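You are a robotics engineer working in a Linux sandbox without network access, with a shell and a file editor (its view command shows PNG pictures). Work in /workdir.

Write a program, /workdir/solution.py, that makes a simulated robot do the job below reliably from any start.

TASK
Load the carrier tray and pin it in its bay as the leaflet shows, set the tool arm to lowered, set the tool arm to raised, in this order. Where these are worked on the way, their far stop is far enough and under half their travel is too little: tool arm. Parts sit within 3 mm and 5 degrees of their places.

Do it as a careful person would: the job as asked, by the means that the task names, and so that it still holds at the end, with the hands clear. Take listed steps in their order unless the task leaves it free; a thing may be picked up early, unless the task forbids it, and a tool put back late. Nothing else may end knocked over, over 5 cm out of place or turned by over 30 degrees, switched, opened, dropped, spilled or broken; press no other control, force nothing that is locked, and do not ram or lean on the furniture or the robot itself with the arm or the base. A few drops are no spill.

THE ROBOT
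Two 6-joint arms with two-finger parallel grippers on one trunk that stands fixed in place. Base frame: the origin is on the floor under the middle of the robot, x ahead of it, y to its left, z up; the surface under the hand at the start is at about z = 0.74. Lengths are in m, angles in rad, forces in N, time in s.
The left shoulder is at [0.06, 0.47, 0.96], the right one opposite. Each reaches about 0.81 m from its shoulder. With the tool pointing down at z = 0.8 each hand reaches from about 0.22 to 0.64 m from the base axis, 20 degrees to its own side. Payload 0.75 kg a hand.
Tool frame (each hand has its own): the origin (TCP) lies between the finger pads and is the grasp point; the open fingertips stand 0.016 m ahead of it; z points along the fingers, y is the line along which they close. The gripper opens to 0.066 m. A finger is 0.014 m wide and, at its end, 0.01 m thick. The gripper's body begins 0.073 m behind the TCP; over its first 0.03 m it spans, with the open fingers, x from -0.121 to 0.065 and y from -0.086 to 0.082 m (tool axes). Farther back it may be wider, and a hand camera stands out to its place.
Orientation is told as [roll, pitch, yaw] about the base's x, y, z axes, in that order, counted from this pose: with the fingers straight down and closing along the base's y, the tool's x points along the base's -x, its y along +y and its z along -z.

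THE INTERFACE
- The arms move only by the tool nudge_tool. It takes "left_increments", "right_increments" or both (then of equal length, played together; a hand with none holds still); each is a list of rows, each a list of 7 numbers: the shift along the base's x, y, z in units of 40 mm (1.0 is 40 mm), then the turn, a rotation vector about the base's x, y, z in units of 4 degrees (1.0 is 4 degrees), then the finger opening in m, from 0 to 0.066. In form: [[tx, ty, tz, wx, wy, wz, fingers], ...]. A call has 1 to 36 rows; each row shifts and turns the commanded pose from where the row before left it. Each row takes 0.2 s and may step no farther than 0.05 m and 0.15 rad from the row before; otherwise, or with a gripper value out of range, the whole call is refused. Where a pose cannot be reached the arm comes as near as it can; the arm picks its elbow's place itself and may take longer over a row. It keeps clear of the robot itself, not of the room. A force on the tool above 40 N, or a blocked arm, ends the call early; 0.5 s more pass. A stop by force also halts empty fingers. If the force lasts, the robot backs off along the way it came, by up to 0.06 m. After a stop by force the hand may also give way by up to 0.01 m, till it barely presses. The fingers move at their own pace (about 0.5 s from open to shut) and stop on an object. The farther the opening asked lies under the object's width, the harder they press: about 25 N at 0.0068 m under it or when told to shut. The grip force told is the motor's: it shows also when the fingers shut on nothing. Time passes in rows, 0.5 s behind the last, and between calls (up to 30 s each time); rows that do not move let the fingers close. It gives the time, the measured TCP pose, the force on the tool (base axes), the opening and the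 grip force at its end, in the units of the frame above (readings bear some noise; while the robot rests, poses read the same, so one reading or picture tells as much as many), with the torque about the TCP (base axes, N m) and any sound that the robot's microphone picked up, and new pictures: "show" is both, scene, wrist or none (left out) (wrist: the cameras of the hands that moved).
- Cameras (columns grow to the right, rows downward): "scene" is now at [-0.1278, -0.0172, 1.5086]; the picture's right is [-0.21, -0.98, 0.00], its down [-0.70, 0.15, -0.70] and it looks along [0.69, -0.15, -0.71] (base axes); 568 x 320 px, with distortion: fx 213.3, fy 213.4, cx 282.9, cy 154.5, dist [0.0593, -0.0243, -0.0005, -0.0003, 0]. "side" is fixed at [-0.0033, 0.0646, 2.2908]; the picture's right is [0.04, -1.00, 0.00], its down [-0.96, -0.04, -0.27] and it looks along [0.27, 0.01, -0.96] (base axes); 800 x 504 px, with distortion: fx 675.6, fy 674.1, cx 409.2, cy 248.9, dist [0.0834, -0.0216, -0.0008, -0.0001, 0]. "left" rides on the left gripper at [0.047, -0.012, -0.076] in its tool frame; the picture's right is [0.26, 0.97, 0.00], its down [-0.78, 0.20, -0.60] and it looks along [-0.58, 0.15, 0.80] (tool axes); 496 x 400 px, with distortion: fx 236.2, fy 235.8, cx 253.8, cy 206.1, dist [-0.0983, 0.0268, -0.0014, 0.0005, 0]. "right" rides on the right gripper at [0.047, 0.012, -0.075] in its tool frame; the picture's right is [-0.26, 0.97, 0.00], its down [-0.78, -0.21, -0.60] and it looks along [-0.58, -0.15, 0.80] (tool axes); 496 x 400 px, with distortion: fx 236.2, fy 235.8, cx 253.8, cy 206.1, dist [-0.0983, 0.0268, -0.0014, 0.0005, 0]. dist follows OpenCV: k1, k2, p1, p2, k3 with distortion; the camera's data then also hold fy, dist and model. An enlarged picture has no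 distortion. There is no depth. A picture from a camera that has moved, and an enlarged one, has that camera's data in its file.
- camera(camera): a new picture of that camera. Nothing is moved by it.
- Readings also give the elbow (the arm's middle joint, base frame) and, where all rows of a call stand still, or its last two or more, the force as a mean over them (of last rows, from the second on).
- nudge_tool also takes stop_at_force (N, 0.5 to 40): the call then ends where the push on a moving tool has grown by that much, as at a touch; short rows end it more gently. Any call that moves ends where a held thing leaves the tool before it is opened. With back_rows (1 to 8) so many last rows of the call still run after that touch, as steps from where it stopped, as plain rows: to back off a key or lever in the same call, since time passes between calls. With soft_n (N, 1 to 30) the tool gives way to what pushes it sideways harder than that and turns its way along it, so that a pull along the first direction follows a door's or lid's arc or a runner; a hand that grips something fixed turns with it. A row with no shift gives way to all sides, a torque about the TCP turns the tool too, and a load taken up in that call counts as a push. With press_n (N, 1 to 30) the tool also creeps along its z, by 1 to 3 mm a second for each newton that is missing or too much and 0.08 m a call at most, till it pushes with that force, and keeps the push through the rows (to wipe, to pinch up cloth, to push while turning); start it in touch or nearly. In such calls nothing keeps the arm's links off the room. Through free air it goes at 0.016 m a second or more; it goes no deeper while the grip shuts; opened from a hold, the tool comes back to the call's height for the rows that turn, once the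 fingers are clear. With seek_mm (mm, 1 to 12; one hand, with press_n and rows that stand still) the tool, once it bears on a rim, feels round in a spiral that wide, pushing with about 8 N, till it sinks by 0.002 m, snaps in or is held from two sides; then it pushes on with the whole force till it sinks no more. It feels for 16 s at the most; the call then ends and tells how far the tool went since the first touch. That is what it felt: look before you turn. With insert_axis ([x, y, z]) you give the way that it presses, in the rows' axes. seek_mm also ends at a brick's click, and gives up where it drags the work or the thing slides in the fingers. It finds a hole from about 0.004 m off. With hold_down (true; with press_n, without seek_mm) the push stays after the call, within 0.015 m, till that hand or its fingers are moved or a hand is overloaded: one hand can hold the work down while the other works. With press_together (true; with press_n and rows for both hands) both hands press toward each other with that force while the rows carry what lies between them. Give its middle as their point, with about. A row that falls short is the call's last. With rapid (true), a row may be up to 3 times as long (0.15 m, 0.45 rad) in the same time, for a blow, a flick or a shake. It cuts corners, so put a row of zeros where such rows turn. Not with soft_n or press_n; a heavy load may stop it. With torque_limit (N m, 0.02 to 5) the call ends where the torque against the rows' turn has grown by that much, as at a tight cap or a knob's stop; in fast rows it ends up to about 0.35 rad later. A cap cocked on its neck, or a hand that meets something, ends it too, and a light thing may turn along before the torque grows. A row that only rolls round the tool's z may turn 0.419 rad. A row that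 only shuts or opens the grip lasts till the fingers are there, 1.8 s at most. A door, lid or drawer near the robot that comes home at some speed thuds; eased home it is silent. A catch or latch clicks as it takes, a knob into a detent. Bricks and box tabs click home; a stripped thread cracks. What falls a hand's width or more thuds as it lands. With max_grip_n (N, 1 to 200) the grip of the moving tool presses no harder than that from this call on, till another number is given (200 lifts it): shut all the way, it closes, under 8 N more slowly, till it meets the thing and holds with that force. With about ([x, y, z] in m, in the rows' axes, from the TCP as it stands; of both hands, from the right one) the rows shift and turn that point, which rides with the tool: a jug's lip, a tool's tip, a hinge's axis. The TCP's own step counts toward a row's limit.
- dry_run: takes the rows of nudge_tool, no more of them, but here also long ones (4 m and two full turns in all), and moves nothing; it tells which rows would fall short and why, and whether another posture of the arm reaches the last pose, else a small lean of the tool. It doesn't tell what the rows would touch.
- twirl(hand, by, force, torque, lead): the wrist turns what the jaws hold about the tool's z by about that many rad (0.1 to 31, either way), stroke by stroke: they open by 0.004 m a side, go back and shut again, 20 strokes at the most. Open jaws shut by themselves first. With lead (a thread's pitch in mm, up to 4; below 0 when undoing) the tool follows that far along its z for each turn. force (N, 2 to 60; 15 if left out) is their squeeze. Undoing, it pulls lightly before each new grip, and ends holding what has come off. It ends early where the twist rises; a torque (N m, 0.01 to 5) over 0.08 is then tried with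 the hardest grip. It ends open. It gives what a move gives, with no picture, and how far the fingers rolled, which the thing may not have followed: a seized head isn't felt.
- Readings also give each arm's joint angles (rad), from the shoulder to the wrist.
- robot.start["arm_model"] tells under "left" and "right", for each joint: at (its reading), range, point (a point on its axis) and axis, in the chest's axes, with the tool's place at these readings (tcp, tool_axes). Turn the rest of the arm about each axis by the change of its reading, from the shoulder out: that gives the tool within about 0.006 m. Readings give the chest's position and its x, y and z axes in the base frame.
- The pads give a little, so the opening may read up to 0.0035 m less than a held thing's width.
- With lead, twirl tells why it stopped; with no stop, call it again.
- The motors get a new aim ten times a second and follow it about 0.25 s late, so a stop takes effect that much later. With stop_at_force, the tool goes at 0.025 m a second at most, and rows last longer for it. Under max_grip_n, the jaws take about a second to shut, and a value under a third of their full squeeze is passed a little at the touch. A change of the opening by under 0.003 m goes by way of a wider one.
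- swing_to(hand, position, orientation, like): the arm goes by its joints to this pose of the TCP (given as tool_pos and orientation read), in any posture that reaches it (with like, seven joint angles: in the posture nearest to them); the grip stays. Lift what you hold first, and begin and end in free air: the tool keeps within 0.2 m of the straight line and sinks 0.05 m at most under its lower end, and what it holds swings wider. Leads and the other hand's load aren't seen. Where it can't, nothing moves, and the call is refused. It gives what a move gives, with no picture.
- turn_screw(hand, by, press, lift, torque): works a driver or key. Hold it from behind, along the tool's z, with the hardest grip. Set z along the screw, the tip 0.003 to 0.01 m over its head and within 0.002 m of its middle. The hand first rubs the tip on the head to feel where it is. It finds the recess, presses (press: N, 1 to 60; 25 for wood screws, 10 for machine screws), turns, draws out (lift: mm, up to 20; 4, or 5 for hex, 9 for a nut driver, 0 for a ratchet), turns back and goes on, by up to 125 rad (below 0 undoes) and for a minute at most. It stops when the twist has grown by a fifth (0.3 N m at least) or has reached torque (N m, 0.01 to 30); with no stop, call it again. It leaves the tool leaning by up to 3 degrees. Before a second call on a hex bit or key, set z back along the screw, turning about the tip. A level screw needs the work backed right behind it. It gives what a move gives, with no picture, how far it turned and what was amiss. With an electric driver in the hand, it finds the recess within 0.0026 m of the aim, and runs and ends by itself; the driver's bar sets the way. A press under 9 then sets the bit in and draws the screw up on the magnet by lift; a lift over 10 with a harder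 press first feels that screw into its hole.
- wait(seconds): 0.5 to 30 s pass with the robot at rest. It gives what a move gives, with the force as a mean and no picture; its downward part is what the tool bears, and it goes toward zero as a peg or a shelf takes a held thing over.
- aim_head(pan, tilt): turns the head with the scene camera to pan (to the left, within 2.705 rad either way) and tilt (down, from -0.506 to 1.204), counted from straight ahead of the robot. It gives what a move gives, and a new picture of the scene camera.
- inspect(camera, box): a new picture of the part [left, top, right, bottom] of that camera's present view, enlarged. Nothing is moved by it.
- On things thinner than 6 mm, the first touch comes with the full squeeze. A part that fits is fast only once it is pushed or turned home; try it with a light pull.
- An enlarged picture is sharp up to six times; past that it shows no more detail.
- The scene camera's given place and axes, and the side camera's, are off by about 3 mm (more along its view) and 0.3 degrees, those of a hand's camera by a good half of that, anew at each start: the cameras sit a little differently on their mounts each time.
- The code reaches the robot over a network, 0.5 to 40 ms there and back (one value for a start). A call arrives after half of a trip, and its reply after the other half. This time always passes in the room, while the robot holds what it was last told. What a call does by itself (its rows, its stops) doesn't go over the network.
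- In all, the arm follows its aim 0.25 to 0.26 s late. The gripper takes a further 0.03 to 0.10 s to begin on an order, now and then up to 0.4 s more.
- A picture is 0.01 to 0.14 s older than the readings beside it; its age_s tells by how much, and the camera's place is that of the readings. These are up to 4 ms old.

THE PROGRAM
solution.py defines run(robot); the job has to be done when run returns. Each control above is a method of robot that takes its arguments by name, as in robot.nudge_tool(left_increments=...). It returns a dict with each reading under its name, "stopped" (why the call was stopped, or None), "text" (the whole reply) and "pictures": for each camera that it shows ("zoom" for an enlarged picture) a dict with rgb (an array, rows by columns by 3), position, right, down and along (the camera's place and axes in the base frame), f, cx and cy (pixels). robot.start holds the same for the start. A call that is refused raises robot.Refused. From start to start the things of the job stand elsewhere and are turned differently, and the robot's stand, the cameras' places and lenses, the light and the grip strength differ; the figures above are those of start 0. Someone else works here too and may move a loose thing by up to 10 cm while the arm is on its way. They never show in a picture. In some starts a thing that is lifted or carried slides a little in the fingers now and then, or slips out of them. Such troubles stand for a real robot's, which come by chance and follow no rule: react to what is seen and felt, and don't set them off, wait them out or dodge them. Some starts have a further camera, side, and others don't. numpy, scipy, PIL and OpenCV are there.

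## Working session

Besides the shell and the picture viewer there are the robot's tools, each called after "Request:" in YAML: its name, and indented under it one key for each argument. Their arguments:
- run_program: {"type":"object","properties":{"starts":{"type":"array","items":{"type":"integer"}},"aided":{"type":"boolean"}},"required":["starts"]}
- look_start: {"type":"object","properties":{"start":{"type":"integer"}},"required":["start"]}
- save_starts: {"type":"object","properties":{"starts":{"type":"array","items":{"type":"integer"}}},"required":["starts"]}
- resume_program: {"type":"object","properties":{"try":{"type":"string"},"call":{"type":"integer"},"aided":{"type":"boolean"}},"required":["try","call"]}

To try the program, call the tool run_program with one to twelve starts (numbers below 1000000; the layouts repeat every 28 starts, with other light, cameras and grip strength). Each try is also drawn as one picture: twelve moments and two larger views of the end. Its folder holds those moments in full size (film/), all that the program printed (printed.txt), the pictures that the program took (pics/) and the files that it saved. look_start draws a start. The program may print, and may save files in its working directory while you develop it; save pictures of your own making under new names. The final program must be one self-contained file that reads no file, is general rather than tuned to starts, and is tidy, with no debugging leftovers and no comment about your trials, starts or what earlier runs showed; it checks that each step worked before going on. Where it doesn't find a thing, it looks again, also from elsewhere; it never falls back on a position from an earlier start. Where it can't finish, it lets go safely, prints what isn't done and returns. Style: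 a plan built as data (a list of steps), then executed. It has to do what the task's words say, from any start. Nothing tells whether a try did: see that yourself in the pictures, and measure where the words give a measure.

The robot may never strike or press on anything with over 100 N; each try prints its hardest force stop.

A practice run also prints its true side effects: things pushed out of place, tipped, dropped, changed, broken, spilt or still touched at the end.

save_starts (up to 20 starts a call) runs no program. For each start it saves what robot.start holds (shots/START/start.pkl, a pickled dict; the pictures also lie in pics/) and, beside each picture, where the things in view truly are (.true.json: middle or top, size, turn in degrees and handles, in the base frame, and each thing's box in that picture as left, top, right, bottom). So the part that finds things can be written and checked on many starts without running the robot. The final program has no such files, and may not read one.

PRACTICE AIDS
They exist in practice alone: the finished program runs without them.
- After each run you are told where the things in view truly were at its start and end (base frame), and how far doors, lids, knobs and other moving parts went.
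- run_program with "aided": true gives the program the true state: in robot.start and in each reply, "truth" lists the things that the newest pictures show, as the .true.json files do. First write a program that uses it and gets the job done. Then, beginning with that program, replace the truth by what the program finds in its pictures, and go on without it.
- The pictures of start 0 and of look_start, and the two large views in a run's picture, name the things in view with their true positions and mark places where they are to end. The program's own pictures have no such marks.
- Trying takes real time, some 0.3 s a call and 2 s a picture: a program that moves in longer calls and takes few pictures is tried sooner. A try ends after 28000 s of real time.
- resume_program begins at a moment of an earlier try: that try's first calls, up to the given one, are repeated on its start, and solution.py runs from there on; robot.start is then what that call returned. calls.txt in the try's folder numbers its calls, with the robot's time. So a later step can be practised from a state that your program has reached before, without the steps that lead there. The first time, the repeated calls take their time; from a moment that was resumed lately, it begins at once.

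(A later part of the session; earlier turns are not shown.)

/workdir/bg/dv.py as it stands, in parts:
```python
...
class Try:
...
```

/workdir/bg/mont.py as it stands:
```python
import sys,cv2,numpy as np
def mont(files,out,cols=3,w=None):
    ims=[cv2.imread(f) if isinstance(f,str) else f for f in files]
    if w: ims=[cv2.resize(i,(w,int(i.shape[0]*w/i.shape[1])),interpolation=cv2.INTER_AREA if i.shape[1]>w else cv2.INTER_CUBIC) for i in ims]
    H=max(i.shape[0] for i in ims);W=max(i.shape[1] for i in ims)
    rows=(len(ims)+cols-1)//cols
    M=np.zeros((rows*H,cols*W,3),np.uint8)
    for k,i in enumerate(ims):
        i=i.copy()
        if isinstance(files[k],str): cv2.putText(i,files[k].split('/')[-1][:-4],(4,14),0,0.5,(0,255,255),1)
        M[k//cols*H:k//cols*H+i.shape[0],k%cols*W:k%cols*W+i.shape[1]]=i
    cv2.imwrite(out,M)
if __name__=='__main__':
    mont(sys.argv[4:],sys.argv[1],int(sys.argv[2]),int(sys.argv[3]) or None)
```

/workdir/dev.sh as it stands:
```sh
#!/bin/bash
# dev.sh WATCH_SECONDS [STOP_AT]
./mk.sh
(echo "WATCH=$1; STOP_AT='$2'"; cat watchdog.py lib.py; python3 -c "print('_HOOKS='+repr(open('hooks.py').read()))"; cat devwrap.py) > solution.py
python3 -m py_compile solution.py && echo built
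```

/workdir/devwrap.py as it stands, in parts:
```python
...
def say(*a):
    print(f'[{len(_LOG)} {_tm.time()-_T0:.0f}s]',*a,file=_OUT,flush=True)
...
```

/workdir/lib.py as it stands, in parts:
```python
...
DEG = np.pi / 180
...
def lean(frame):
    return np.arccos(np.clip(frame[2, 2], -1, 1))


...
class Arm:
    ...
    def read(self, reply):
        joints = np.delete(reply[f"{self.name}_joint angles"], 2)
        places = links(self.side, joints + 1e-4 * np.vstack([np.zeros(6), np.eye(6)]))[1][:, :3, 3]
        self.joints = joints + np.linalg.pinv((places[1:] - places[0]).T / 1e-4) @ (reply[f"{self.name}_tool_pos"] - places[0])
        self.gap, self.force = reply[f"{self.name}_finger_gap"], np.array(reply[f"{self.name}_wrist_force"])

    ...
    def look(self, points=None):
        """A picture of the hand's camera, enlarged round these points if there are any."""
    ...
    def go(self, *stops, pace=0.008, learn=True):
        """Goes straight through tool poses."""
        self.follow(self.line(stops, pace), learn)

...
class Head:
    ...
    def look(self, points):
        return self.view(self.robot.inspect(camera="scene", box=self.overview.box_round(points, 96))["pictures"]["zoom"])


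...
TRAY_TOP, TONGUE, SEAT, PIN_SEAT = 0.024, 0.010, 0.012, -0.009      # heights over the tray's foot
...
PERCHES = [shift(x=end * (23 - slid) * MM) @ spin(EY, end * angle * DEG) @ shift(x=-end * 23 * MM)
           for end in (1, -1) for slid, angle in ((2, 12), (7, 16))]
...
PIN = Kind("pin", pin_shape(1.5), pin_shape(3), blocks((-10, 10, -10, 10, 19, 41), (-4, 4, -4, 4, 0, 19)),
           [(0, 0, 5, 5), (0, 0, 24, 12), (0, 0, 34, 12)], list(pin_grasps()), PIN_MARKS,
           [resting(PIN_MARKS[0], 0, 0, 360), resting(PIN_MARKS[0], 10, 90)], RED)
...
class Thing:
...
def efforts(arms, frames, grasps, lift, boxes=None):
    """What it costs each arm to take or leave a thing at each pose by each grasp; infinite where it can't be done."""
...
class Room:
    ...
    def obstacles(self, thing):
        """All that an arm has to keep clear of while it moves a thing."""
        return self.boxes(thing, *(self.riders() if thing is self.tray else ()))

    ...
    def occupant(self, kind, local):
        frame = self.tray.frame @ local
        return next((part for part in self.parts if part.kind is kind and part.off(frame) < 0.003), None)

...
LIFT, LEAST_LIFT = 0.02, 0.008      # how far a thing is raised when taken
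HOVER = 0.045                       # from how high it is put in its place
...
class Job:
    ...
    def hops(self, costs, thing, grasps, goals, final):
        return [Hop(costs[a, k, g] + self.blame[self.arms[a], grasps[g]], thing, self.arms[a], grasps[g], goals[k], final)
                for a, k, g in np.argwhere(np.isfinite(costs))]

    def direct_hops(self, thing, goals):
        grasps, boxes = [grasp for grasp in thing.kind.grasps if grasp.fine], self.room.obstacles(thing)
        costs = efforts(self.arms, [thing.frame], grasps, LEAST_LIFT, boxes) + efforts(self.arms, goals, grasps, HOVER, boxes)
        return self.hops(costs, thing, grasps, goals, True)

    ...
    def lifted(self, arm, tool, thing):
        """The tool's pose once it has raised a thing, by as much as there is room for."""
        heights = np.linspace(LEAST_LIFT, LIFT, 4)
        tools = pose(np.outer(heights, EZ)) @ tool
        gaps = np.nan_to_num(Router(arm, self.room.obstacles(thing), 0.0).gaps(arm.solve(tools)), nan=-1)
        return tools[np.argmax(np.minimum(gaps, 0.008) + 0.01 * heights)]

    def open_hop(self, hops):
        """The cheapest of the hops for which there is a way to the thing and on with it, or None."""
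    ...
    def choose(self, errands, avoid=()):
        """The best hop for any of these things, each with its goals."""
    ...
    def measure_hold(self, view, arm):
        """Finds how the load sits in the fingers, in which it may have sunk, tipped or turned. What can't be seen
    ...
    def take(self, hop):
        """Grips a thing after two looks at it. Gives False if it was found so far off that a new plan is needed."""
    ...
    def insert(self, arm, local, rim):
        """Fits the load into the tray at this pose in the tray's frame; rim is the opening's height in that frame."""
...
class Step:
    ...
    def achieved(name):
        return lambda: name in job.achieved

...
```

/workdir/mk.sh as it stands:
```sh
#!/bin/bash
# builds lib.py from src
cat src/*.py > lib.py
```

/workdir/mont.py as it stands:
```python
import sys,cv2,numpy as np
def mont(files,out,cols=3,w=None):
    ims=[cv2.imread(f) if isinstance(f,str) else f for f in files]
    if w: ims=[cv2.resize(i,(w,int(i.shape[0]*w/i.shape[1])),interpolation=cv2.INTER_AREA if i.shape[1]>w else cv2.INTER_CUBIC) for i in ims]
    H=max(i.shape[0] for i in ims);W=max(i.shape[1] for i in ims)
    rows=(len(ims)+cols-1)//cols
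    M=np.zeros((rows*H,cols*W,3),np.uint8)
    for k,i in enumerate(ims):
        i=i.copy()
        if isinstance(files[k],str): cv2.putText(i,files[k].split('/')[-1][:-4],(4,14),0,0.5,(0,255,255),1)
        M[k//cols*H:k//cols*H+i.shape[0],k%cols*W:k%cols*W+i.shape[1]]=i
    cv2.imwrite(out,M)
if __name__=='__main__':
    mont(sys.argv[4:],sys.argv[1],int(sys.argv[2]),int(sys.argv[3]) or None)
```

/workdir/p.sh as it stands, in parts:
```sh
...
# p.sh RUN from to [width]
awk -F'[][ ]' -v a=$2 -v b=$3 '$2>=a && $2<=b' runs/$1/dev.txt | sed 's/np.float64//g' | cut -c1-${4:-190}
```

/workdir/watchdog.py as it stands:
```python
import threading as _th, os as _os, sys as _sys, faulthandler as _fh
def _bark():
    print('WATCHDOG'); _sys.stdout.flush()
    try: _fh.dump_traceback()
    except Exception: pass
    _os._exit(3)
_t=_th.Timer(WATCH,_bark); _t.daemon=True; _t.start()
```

View /workdir/pics/m.png

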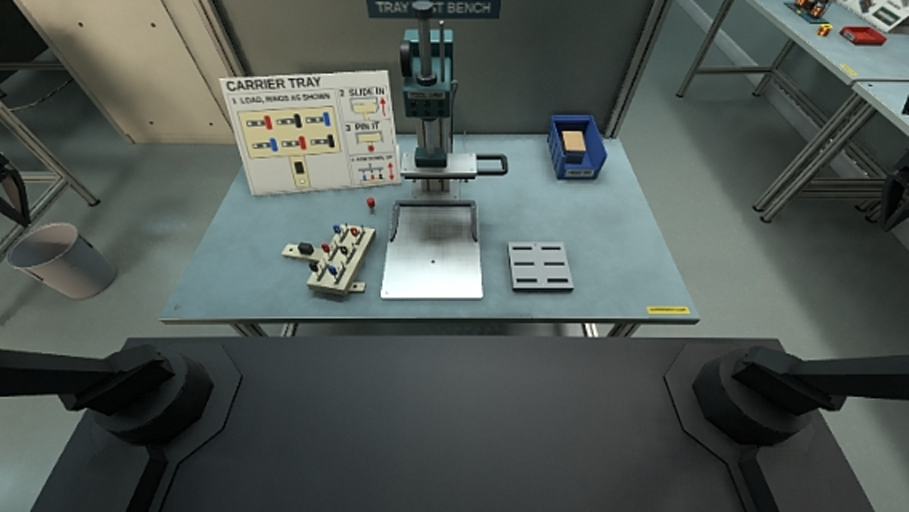

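```bash
cd /workdir && cp hooks.py hooks_plain.py && cat >> hooks.py <<'E'
_plan2=plan
def _perch(job,k,P,tag):
    room=job.room; job.achieved.add(tag); kind,local=room.order[k]; coil=room.occupant(kind,local); goal=room.tray.frame@local@P
    hop=job.open_hop(job.direct_hops(coil,[goal])); say('PERCH',tag,hop and hop.arm.name)
    if not hop or not job.take(hop): say('PERCH not taken'); return
    arm=hop.arm; coil=arm.load; arm.go(job.lifted(arm,arm.tool,coil),pace=0.005); job.measure_hold(arm.look(),arm)
    try: job.insert(arm,local@P,TRAY_TOP+0.006)
    except Trouble as e:
        say('PERCH',e)
        if arm.load: raise
    coil.frame,coil.snug,coil.score=room.tray.frame@local,True,0.8
    job.achieved-={'survey','check'}; say('PERCH done')
def plan(job):
    steps=_plan2(job); names=[s.name for s in steps]
    steps.insert(names.index('make room under the tool arm'),Step('perch b',lambda:_perch(job,1,PERCHES[1],'b'),lambda:'b' in job.achieved))
    steps.insert(names.index('bring the tray to the bay'),Step('perch a',lambda:_perch(job,3,PERCHES[1],'a'),lambda:'a' in job.achieved))
    return steps
E
./dev.sh 900 slide; cp hooks.py hooks_perch.py; cp hooks_plain.py hooks.py
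```

```text
built
```

Request:
resume_program:
  try: "032_start244"
  call: 342
  aided: true

```text
start 244: the program ran to its end; ended at 1224 s after 90 calls; force stops 0; side effects: none; picture: runs/034_start244/film.png
truly, at the start (base frame, m): carrier tray middle [0.438, 0.342, 0.758], turned 162.0 degrees; sample coil middle [0.344, -0.123, 0.773], turned 161.0 degrees; sample coil middle [0.494, -0.11, 0.773], turned -10.0 degrees; sample coil middle [0.281, -0.121, 0.773], turned -106.0 degrees; sample coil middle [0.511, -0.006, 0.783], turned 119.0 degrees; sample coil middle [0.414, 0.022, 0.783], turned 10.0 degrees; sample coil middle [0.49, 0.091, 0.783], turned -27.0 degrees; index pin middle [0.599, 0.225, 0.76], turned 150.0 degrees; tool arm middle [0.555, 0.029, 0.981], slid to 0.0 (shut 0.0, open 0.08); fourth feeler middle [0.533, 0.091, 0.913], slid to -0.0 (shut 0.0, open 0.007); fifth feeler middle [0.533, 0.03, 0.913], slid to -0.0 (shut 0.0, open 0.007)
truly, at the end (base frame, m): carrier tray middle [0.364, 0.05, 0.768], turned -90.0 degrees; sample coil middle [0.443, 0.112, 0.795], turned -90.0 degrees; sample coil middle [0.443, 0.051, 0.795], turned -91.0 degrees; sample coil middle [0.443, -0.01, 0.795], turned -91.0 degrees; sample coil middle [0.399, 0.112, 0.795], turned -91.0 degrees; sample coil middle [0.399, 0.049, 0.795], turned -91.0 degrees; sample coil middle [0.399, -0.01, 0.795], turned -90.0 degrees; index pin middle [0.599, 0.225, 0.76], turned 150.0 degrees; tool arm middle [0.555, 0.029, 0.981], slid to 0.0 (shut 0.0, open 0.08)
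truly, parts that move: tool arm slides from 0 (shut) to 80 (open) mm: 0 at the start, 0 to 0 on the way, 0 at the end; fourth feeler slides from 0 (shut) to 7 (open) mm: -0 at the start, -0 to -0 on the way, -0 at the end; fifth feeler slides from 0 (shut) to 7 (open) mm: -0 at the start, -0 to -0 on the way, -0 at the end; first feeler slides from 0 (shut) to 7 (open) mm: -0 at the start, -0 to -0 on the way, -0 at the end; second feeler slides from 0 (shut) to 7 (open) mm: -0 at the start, -0 to -0 on the way, -0 at the end; sixth feeler slides from 0 (shut) to 7 (open) mm: -0 at the start, -0 to -0 on the way, -0 at the end; third feeler slides from 0 (shut) to 7 (open) mm: -0 at the start, -0 to -0 on the way, -0 at the end
calls 89 real 376 cpu 111
```

```bash
cd /workdir && grep -E "STEP|TROUBLE|hop|PERCH|ROOM|SOUND|measure" runs/034_start244/dev.txt | cut -c1-200; grep parts runs/034_start244/dev.txt | sed 's/np.float64//g' | cut -c1-420
```

```text
[1 5s] STEP move the arms out of the camera's way 6
[3 7s] STEP find the bay 2
[6 15s] STEP read the leaflet 2
[8 19s] STEP calibrate the left arm 4
[28 79s] STEP calibrate the right arm 4
[49 178s] STEP survey the bench 6
[62 282s] PERCH a None
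[62 282s] PERCH not taken
[62 282s] STEP bring the tray to the bay 6
[62 283s]   hop tray left final 0.0 from [416.9 268.3 748.5|5.4 2.6 167.4] to [422.1 49.4 750.0|0.0 0.0 -89.9] lean 0 w 0.0295 gc 0.0
[81 356s] STEP check the load 6
[89 376s] PERCH b None
[89 376s] PERCH not taken
[61 279s]   parts [('pin', (0.92), '', [602, 226, 762], 1), ('bla', (0.78), 's', [407, 249, 792], 4), ('bla', (0.77), 's', [357, 306, 794], 4), ('red', (0.77), 's', [466, 236, 788], 4), ('blu', (0.77), 's', [348, 263, 795], 4), ('red', (0.76), 's', [417, 293, 790], 4), ('blu', (0.75), 's', [476, 279, 786], 4)]
[88 373s]   parts [('pin', (0.92), '', [602, 226, 762], 1), ('bla', (0.78), 's', [442, 41, 792], 0), ('bla', (0.77), 's', [398, -20, 792], 0), ('red', (0.77), 's', [443, 102, 792], 0), ('blu', (0.77), 's', [442, -20, 792], 0), ('red', (0.76), 's', [398, 41, 792], 0), ('blu', (0.75), 's', [399, 102, 792], 0)]
```

```bash
cd /workdir && cat > t77.py <<'E'
from dv import *
import sys,time
T=Try('034_start244')
def job_at(i):
    J=Job(T); R=T.room(i); J.room=R; J.arms=R.arms
    R.parts=[p for p in R.parts if p.kind is PIN]+[Thing(k,R.tray.frame@l,snug=True) for k,l in R.order]
    return J,R
i=max(k for k in T.views if k<=int(sys.argv[1]))
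for k in range(6):
    J,R=job_at(i); kind,local=R.order[k]; coil=R.occupant(kind,local); seatf=coil.frame; out=[]
    for P in (np.eye(4),PERCHES[1],PERCHES[3]):
        coil.frame=seatf@P; coil.snug=False
        fine=[g for g in kind.grasps if g.fine]
        a=efforts(J.arms,[coil.frame],fine,LEAST_LIFT,R.obstacles(coil)); b=efforts(J.arms,[seatf],fine,HOVER,R.obstacles(coil)); c=efforts(J.arms,[coil.frame],kind.grasps,LEAST_LIFT,R.obstacles(coil))
        h=J.open_hop(J.direct_hops(coil,[seatf]))
        out.append(f'take {np.isfinite(a).sum()} any {np.isfinite(c).sum()} give {np.isfinite(b).sum()} hop {h and (h.arm.name,round(float(h.cost),1))}')
    print(i,k,*out,sep=' | ',flush=True)
E
export OMP_NUM_THREADS=1 OPENBLAS_NUM_THREADS=1; (timeout 90 python3 t77.py 60 > o1.txt 2>&1 &); timeout 90 python3 t77.py 87 > o2.txt 2>&1; sleep 2; cat o1.txt o2.txt | cut -c1-220
```

```text
60 | 0 | take 5 any 77 give 5 hop ('left', 3.6) | take 0 any 88 give 5 hop None | take 5 any 53 give 5 hop ('left', 1.9)
60 | 1 | take 6 any 82 give 6 hop ('left', 3.6) | take 0 any 72 give 6 hop None | take 6 any 82 give 6 hop ('left', 1.9)
60 | 2 | take 6 any 93 give 6 hop ('left', 0.2) | take 6 any 96 give 6 hop ('left', 0.3) | take 6 any 90 give 6 hop ('left', 0.2)
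60 | 3 | take 6 any 130 give 6 hop ('left', 3.6) | take 0 any 119 give 6 hop None | take 5 any 80 give 6 hop ('left', 1.9)
60 | 4 | take 6 any 86 give 6 hop ('left', 3.6) | take 0 any 62 give 6 hop None | take 6 any 80 give 6 hop ('left', 1.9)
60 | 5 | take 6 any 88 give 6 hop ('left', 0.2) | take 6 any 67 give 6 hop ('left', 0.3) | take 6 any 78 give 6 hop ('left', 0.2)
87 | 0 | take 2 any 131 give 2 hop ('left', 3.5) | take 0 any 110 give 2 hop None | take 3 any 92 give 2 hop ('left', 2.0)
87 | 1 | take 3 any 53 give 3 hop ('left', 4.2) | take 0 any 14 give 3 hop None | take 2 any 34 give 3 hop ('left', 2.7)
87 | 2 | take 3 any 67 give 3 hop ('right', 0.8) | take 2 any 16 give 3 hop ('right', 1.1) | take 3 any 48 give 3 hop ('right', 0.9)
87 | 3 | take 4 any 181 give 4 hop ('left', 3.5) | take 0 any 202 give 4 hop None | take 4 any 119 give 4 hop ('left', 1.9)
87 | 4 | take 5 any 67 give 5 hop ('left', 3.5) | take 0 any 91 give 5 hop None | take 4 any 72 give 5 hop ('left', 1.9)
87 | 5 | take 5 any 70 give 5 hop ('right', 0.2) | take 5 any 102 give 5 hop ('right', 0.2) | take 6 any 87 give 5 hop ('left', 0.4)
```

```bash
cd /workdir && cat > t78.py <<'E'
from dv import *
import sys,time
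T=Try('034_start244')
i=max(k for k in T.views if k<=int(sys.argv[1]))
for k in (0,1,3):
    J=Job(T); R=T.room(i); J.room=R; J.arms=R.arms
    R.parts=[p for p in R.parts if p.kind is PIN]+[Thing(kd,R.tray.frame@l,snug=True) for kd,l in R.order]
    kind,local=R.order[k]; coil=R.occupant(kind,local); seatf=coil.frame
    gs=[g for g in kind.grasps if g.width==0.017]; bx=R.obstacles(coil)
    st=J.open_hop(J.hops(efforts(J.arms,[seatf],gs,LEAST_LIFT,bx)+efforts(J.arms,[seatf@PERCHES[1]],gs,HOVER,bx),coil,gs,[seatf@PERCHES[1]],True))
    coil.frame=seatf@PERCHES[1]; coil.snug=False; t0=time.time()
    try: h=J.choose([(coil,[seatf])]); r=(h.arm.name,h.final,round(float(h.cost),1),h.grasp.width,round(180-lean(h.grasp.frame)/DEG),h.goal[:3,3])
    except Trouble as e: r=e
    print(i,k,'stage',st and (st.arm.name,round(float(st.cost),1)),'fix',r,'%.0fs'%(time.time()-t0),flush=True)
E
export OMP_NUM_THREADS=1 OPENBLAS_NUM_THREADS=1; (timeout 100 python3 t78.py 60 > o1.txt 2>&1 &); timeout 100 python3 t78.py 87 > o2.txt 2>&1; sleep 2; cat o1.txt o2.txt | cut -c1-220
```

```text
60 0 stage ('left', 4.2) fix ('left', False, 8.0, 0.017, 0, array([0.55, 0.21, 0.74])) 10s
60 1 stage ('left', 4.3) fix ('left', False, 8.1, 0.017, 0, array([0.55, 0.25, 0.74])) 10s
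60 3 stage ('left', 4.2) fix ('left', False, 8.0, 0.017, 0, array([0.55, 0.25, 0.74])) 8s
87 0 stage ('left', 6.1) fix ('left', False, 9.1, 0.0065, 30, array([0.43, 0.21, 0.74])) 10s
87 1 stage None fix ('right', False, 9.2, 0.0065, 0, array([ 0.35, -0.11,  0.74])) 10s
87 3 stage ('left', 4.2) fix ('right', False, 7.9, 0.017, 15, array([ 0.31, -0.11,  0.74])) 10s
```

```bash
cd /workdir && python3 - <<'E'
s=open('hooks_perch.py').read()
s=s.replace("hop=job.open_hop(job.direct_hops(coil,[goal]));","gs=[g for g in kind.grasps if g.width==0.017]; bx=room.obstacles(coil); hop=job.open_hop(job.hops(efforts(job.arms,[coil.frame],gs,LEAST_LIFT,bx)+efforts(job.arms,[goal],gs,HOVER,bx),coil,gs,[goal],True));")
s=s.replace("_perch(job,3,PERCHES[1],'a')","_perch(job,0,PERCHES[1],'a')").replace("_perch(job,1,PERCHES[1],'b')","_perch(job,3,PERCHES[1],'b')")
open('hooks.py','w').write(s)
E
./dev.sh 1150 slide; cp hooks_plain.py hooks.py
```

```text
built
```

Request:
resume_program:
  try: "032_start244"
  call: 342
  aided: true

```text
start 244: the program ran to its end; ended at 1732 s after 253 calls; force stops 0; side effects: none; picture: runs/035_start244/film.png
truly, at the start (base frame, m): carrier tray middle [0.438, 0.342, 0.758], turned 162.0 degrees; sample coil middle [0.344, -0.123, 0.773], turned 161.0 degrees; sample coil middle [0.494, -0.11, 0.773], turned -10.0 degrees; sample coil middle [0.281, -0.121, 0.773], turned -106.0 degrees; sample coil middle [0.511, -0.006, 0.783], turned 119.0 degrees; sample coil middle [0.414, 0.022, 0.783], turned 10.0 degrees; sample coil middle [0.49, 0.091, 0.783], turned -27.0 degrees; index pin middle [0.599, 0.225, 0.76], turned 150.0 degrees; tool arm middle [0.555, 0.029, 0.981], slid to 0.0 (shut 0.0, open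 0.08); fourth feeler middle [0.533, 0.091, 0.913], slid to -0.0 (shut 0.0, open 0.007); fifth feeler middle [0.533, 0.03, 0.913], slid to -0.0 (shut 0.0, open 0.007)
truly, at the end (base frame, m): carrier tray middle [0.364, 0.051, 0.768], turned -91.0 degrees; sample coil middle [0.444, 0.112, 0.795], turned -91.0 degrees; sample coil middle [0.444, 0.052, 0.795], turned -91.0 degrees; sample coil middle [0.442, -0.009, 0.795], turned -91.0 degrees; sample coil middle [0.4, 0.113, 0.795], turned -90.0 degrees; sample coil middle [0.399, 0.051, 0.795], turned -92.0 degrees; sample coil middle [0.398, -0.009, 0.795], turned -91.0 degrees; index pin middle [0.599, 0.225, 0.76], turned 150.0 degrees; tool arm middle [0.555, 0.029, 0.981], slid to 0.0 (shut 0.0, open 0.08)
truly, parts that move: tool arm slides from 0 (shut) to 80 (open) mm: 0 at the start, 0 to 0 on the way, 0 at the end; fourth feeler slides from 0 (shut) to 7 (open) mm: -0 at the start, -0 to -0 on the way, -0 at the end; fifth feeler slides from 0 (shut) to 7 (open) mm: -0 at the start, -0 to -0 on the way, -0 at the end; first feeler slides from 0 (shut) to 7 (open) mm: -0 at the start, -0 to -0 on the way, -0 at the end; second feeler slides from 0 (shut) to 7 (open) mm: -0 at the start, -0 to -0 on the way, -0 at the end; sixth feeler slides from 0 (shut) to 7 (open) mm: -0 at the start, -0 to -0 on the way, -0 at the end; third feeler slides from 0 (shut) to 7 (open) mm: -0 at the start, -0 to -0 on the way, -0 at the end
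calls 252 real 1070 cpu 351
```

```bash
cd /workdir && d=$(ls -d runs/035*) && grep -E "STEP|TROUBLE|hop|PERCH|ROOM|SOUND|measure" $d/dev.txt | cut -c1-200; grep parts $d/dev.txt | sed 's/np.float64//g; s/[() ]//g' | cut -c1-330
```

```text
[1 4s] STEP move the arms out of the camera's way 6
[3 6s] STEP find the bay 2
[6 13s] STEP read the leaflet 2
[8 18s] STEP calibrate the left arm 4
[28 96s] STEP calibrate the right arm 4
[49 198s] STEP survey the bench 6
[62 291s] PERCH a left
[66 317s]     measure red coil 0.45 0.84 moved [-0.2 -0.4 -0.0|-3.0 -0.0 -1.9]
[86 364s]     measure red coil 0.6 0.88 moved [-0.1 -0.4 0.0|-0.4 0.7 0.6]
[86 364s] PERCH the red coil doesn't sit right
[86 364s] PERCH done
[86 364s] STEP survey the bench 6
[98 483s] STEP load coil 6 6
[98 495s]   hop red coil left relay 8.1 from [478.0 233.6 763.7|-18.1 5.5 167.6] to [546.8 209.7 740.0|0.0 0.0 60.0] lean 0 w 0.017 gc 1.83
[103 547s]     measure red coil 0.59 0.83 moved [-2.8 -1.8 5.8|-0.6 0.7 0.8]
[118 588s] STEP load coil 6 6
[118 588s]   hop red coil left final 1.9 from [545.6 209.6 740.0|0.0 0.0 60.0] to [471.5 234.5 757.8|5.4 2.6 167.6] lean 15 w 0.0065 gc 0.17
[122 604s]     measure red coil 0.74 1.0 moved [0.2 0.7 0.6|0.1 -0.1 -0.2]
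[140 651s]     measure red coil 0.75 0.84 moved [0.0 -0.1 0.2|-0.4 -0.5 0.3]
[140 651s] STEP bring the tray to the bay 6
[140 652s]   hop tray left final 0.0 from [417.6 267.5 748.0|5.1 3.1 167.8] to [421.9 49.6 750.0|0.0 0.0 -90.0] lean 0 w 0.0295 gc 0.0
[160 714s] STEP check the load 6
[168 733s] PERCH b left
[172 753s]     measure blue coil 0.68 0.74 moved [-3.1 -1.1 -0.9|0.1 2.3 -0.5]
[191 802s]     measure blue coil 0.64 0.89 moved [-1.0 -0.2 0.1|0.0 1.2 0.3]
[191 802s] PERCH the blue coil doesn't sit right
[191 802s] PERCH done
[191 802s] STEP survey the bench 6
[203 901s] STEP load coil 6 6
[203 911s]   hop blue coil right relay 8.0 from [398.0 118.9 766.7|12.7 11.9 -89.6] to [307.0 -110.5 740.0|0.0 0.0 180.0] lean 15 w 0.017 gc 1.67
[207 939s]     measure blue coil 0.5 0.81 moved [2.2 -1.1 2.5|-0.3 0.5 -0.9]
[218 965s] STEP load coil 6 6
[218 966s]   hop blue coil left final 1.9 from [308.3 -108.8 740.0|0.0 0.0 180.0] to [397.1 111.9 762.0|-0.0 -0.0 -90.0] lean 15 w 0.0065 gc 0.17
[224 992s]     measure blue coil 0.77 1.0 moved [0.2 -0.2 0.6|-0.1 -0.1 -0.3]
[245 1049s]     measure blue coil 0.75 0.83 moved [-1.2 -0.6 0.9|-0.7 0.3 0.3]
[245 1049s] STEP check the load 6
[61287s]parts['pin',0.92,'',[602,226,762],1,'bla',0.77,'s',[357,306,794],4,'bla',0.77,'s',[407,249,792],4,'red',0.77,'s',[466,236,788],4,'blu',0.77,'s',[347,263,796],4,'blu',0.76,'s',[476,279,787],4,'red',0.76,'s',[416,293,790],4]
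[64306s]parts['pin',0.92,'',[602,226,762],1,'bla',0.77,'s',[357,306,794],4,'bla',0.77,'s',[407,249,792],4,'blu',0.77,'s',[347,263,796],4,'blu',0.76,'s',[476,279,787],4,'red',0.76,'s',[416,293,790],4,'red',0.63,'cs',[466,236,788],4]
[97479s]parts['pin',0.92,'',[602,226,762],1,'blu',0.78,'s',[475,280,787],4,'bla',0.77,'s',[406,250,792],4,'bla',0.77,'s',[356,306,794],4,'blu',0.76,'s',[347,263,796],4,'red',0.75,'s',[416,293,790],4,'red',0.8,'',[464,238,791],13]
[101533s]parts['pin',0.92,'',[602,226,762],1,'blu',0.78,'s',[475,280,787],4,'bla',0.77,'s',[406,250,792],4,'bla',0.77,'s',[356,306,794],4,'blu',0.76,'s',[347,263,796],4,'red',0.75,'s',[416,293,790],4,'red',0.61,'c',[464,237,784],13]
[120596s]parts['pin',0.92,'',[602,226,762],1,'blu',0.78,'s',[475,280,787],4,'bla',0.77,'s',[406,250,792],4,'bla',0.77,'s',[356,306,794],4,'blu',0.76,'s',[347,263,796],4,'red',0.75,'s',[416,293,790],4,'red',0.81,'c',[549,216,769],0]
[167730s]parts['pin',0.92,'',[602,226,762],1,'blu',0.78,'s',[399,103,792],0,'bla',0.77,'s',[442,42,792],0,'bla',0.77,'s',[398,-18,792],0,'blu',0.76,'s',[442,-19,792],0,'red',0.75,'s',[398,43,792],0,'red',0.81,'cs',[443,103,792],0]
[170745s]parts['pin',0.92,'',[602,226,762],1,'bla',0.77,'s',[442,42,792],0,'bla',0.77,'s',[398,-18,792],0,'blu',0.76,'s',[442,-19,792],0,'red',0.75,'s',[398,43,792],0,'red',0.81,'cs',[443,103,792],0,'blu',0.7,'cs',[399,103,792],0]
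[202898s]parts['red',0.81,'cs',[441,104,792],0,'bla',0.87,'s',[397,-18,792],0,'pin',0.92,'',[602,226,762],1,'blu',0.79,'s',[441,-18,792],0,'bla',0.78,'s',[441,43,792],0,'red',0.77,'s',[397,43,792],0,'blu',0.79,'',[398,103,793],16]
[205928s]parts['red',0.81,'cs',[441,104,792],0,'bla',0.87,'s',[397,-18,792],0,'pin',0.92,'',[602,226,762],1,'blu',0.79,'s',[441,-18,792],0,'bla',0.78,'s',[441,43,792],0,'red',0.77,'s',[397,43,792],0,'blu',0.69,'c',[397,108,792],17]
[222986s]parts['red',0.81,'cs',[441,104,792],0,'bla',0.87,'s',[397,-18,792],0,'pin',0.92,'',[602,226,762],1,'blu',0.79,'s',[441,-18,792],0,'bla',0.78,'s',[441,43,792],0,'red',0.77,'s',[397,43,792],0,'blu',0.86,'c',[299,-106,768],0]
[2511067s]parts['red',0.81,'cs',[443,103,792],0,'bla',0.87,'s',[398,-18,792],0,'pin',0.92,'',[602,226,762],1,'blu',0.79,'s',[442,-19,792],0,'bla',0.78,'s',[443,42,792],0,'red',0.77,'s',[398,42,792],0,'blu',0.86,'cs',[399,103,792],0]
```

```bash
cd /workdir && ./mk.sh && cp lib.py solution.py && cp solution.py final_v2.py && timeout 60 python3 -c "import solution; print('ok')" && grep -c -E "_perch|WATCH|say\(" solution.py; awk 'length>130' solution.py | wc -l; diff final_v1.py solution.py; md5sum solution.py
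```

```text
ok
0
0
841a842
>     perches: list = ()      # the ways in which it can hang on its socket's rim, from its pose in the socket
852a854,856
> PERCHES = [shift(x=end * (23 - slid) * MM) @ spin(EY, end * angle * DEG) @ shift(x=-end * 23 * MM)
>            for end in (1, -1) for slid, angle in ((2, 12), (7, 16))]
> PERCHES += [shift(z=TRAY_TOP - SEAT) @ spin(EZ, angle * DEG) for angle in (-8, 8)]
855c859
<                       [resting(COIL_MARKS[0], *way) for way in ((0, 0), (3.8, 85), (3.8, -85))], colour)
---
>                       [resting(COIL_MARKS[0], *way) for way in ((0, 0), (3.8, 85), (3.8, -85))], colour, PERCHES)
1049a1054
> TIPPED = 7 * DEG                            # beyond which a part doesn't sit in its socket
1112a1118,1123
>     def perched(self, part):
>         """Whether a part hangs on the rim of one of the tray's pockets, with one end in it."""
>         ends = carry(part.frame, part.kind.marks[1:]) + 0.005 * EZ
>         sunk = clearance(self.tray.boxes[1:2], ends, 0) < MM
>         return sunk and TIPPED < lean(inverse(self.tray.frame) @ part.frame) < 30 * DEG
> 
1114a1126,1127
>         if self.perched(part):
>             return part.frame
1310c1323,1324
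<         part.snug = bool((np.abs(carry(inverse(frame) @ part.frame, middle) - middle) < (0.0035, 0.0035, 0.004)).all())
---
>         near = (np.abs(carry(inverse(frame) @ part.frame, middle) - middle) < (0.0035, 0.0035, 0.004)).all()
>         part.snug = bool(near) and not self.perched(part)
1313a1328,1335
>     def in_socket(self, view, kind, local):
>         """Fits a part into the socket at this pose in the tray's frame, or onto its rim if that is clearly better."""
>         frame = self.tray.frame @ local
>         part = self.identify(view, kind, frame, SOCKETED)
>         rivals = [self.identify(view, kind, frame @ perch, SOCKETED) for perch in kind.perches if part.score < 0.7]
>         rivals = [rival for rival in rivals if rival.score > max(0.55, part.score + 0.08)]
>         return self.snap(max([part] + rivals, key=lambda rival: rival.score), local)
> 
1334c1356
<                 found.append(self.snap(self.identify(view, kind, frame, SOCKETED), local))
---
>                 found.append(self.in_socket(view, kind, local))
1360,1361c1382,1387
<         match = view.among(self.screens(part)).fit(part.kind.shape, part.frame, NEAR, NARROW)
<         confirmed = match.score > 0.55 - 0.15 * part.snug and part.off(match.frame) < 0.007
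---
>         view = view.among(self.screens(part))
>         rival = self.in_socket(view, part.kind, inverse(self.tray.frame) @ part.frame) if part.snug else part
>         if rival.score > 0.55 and rival.off(part.frame) > 0.007:
>             return False
>         match = view.fit(part.kind.shape, part.frame, NEAR, NARROW)
>         confirmed = match.score > 0.55 and part.off(match.frame) < 0.007
c62b5a35dc4ad4e196769e037186cd7b  solution.py
```

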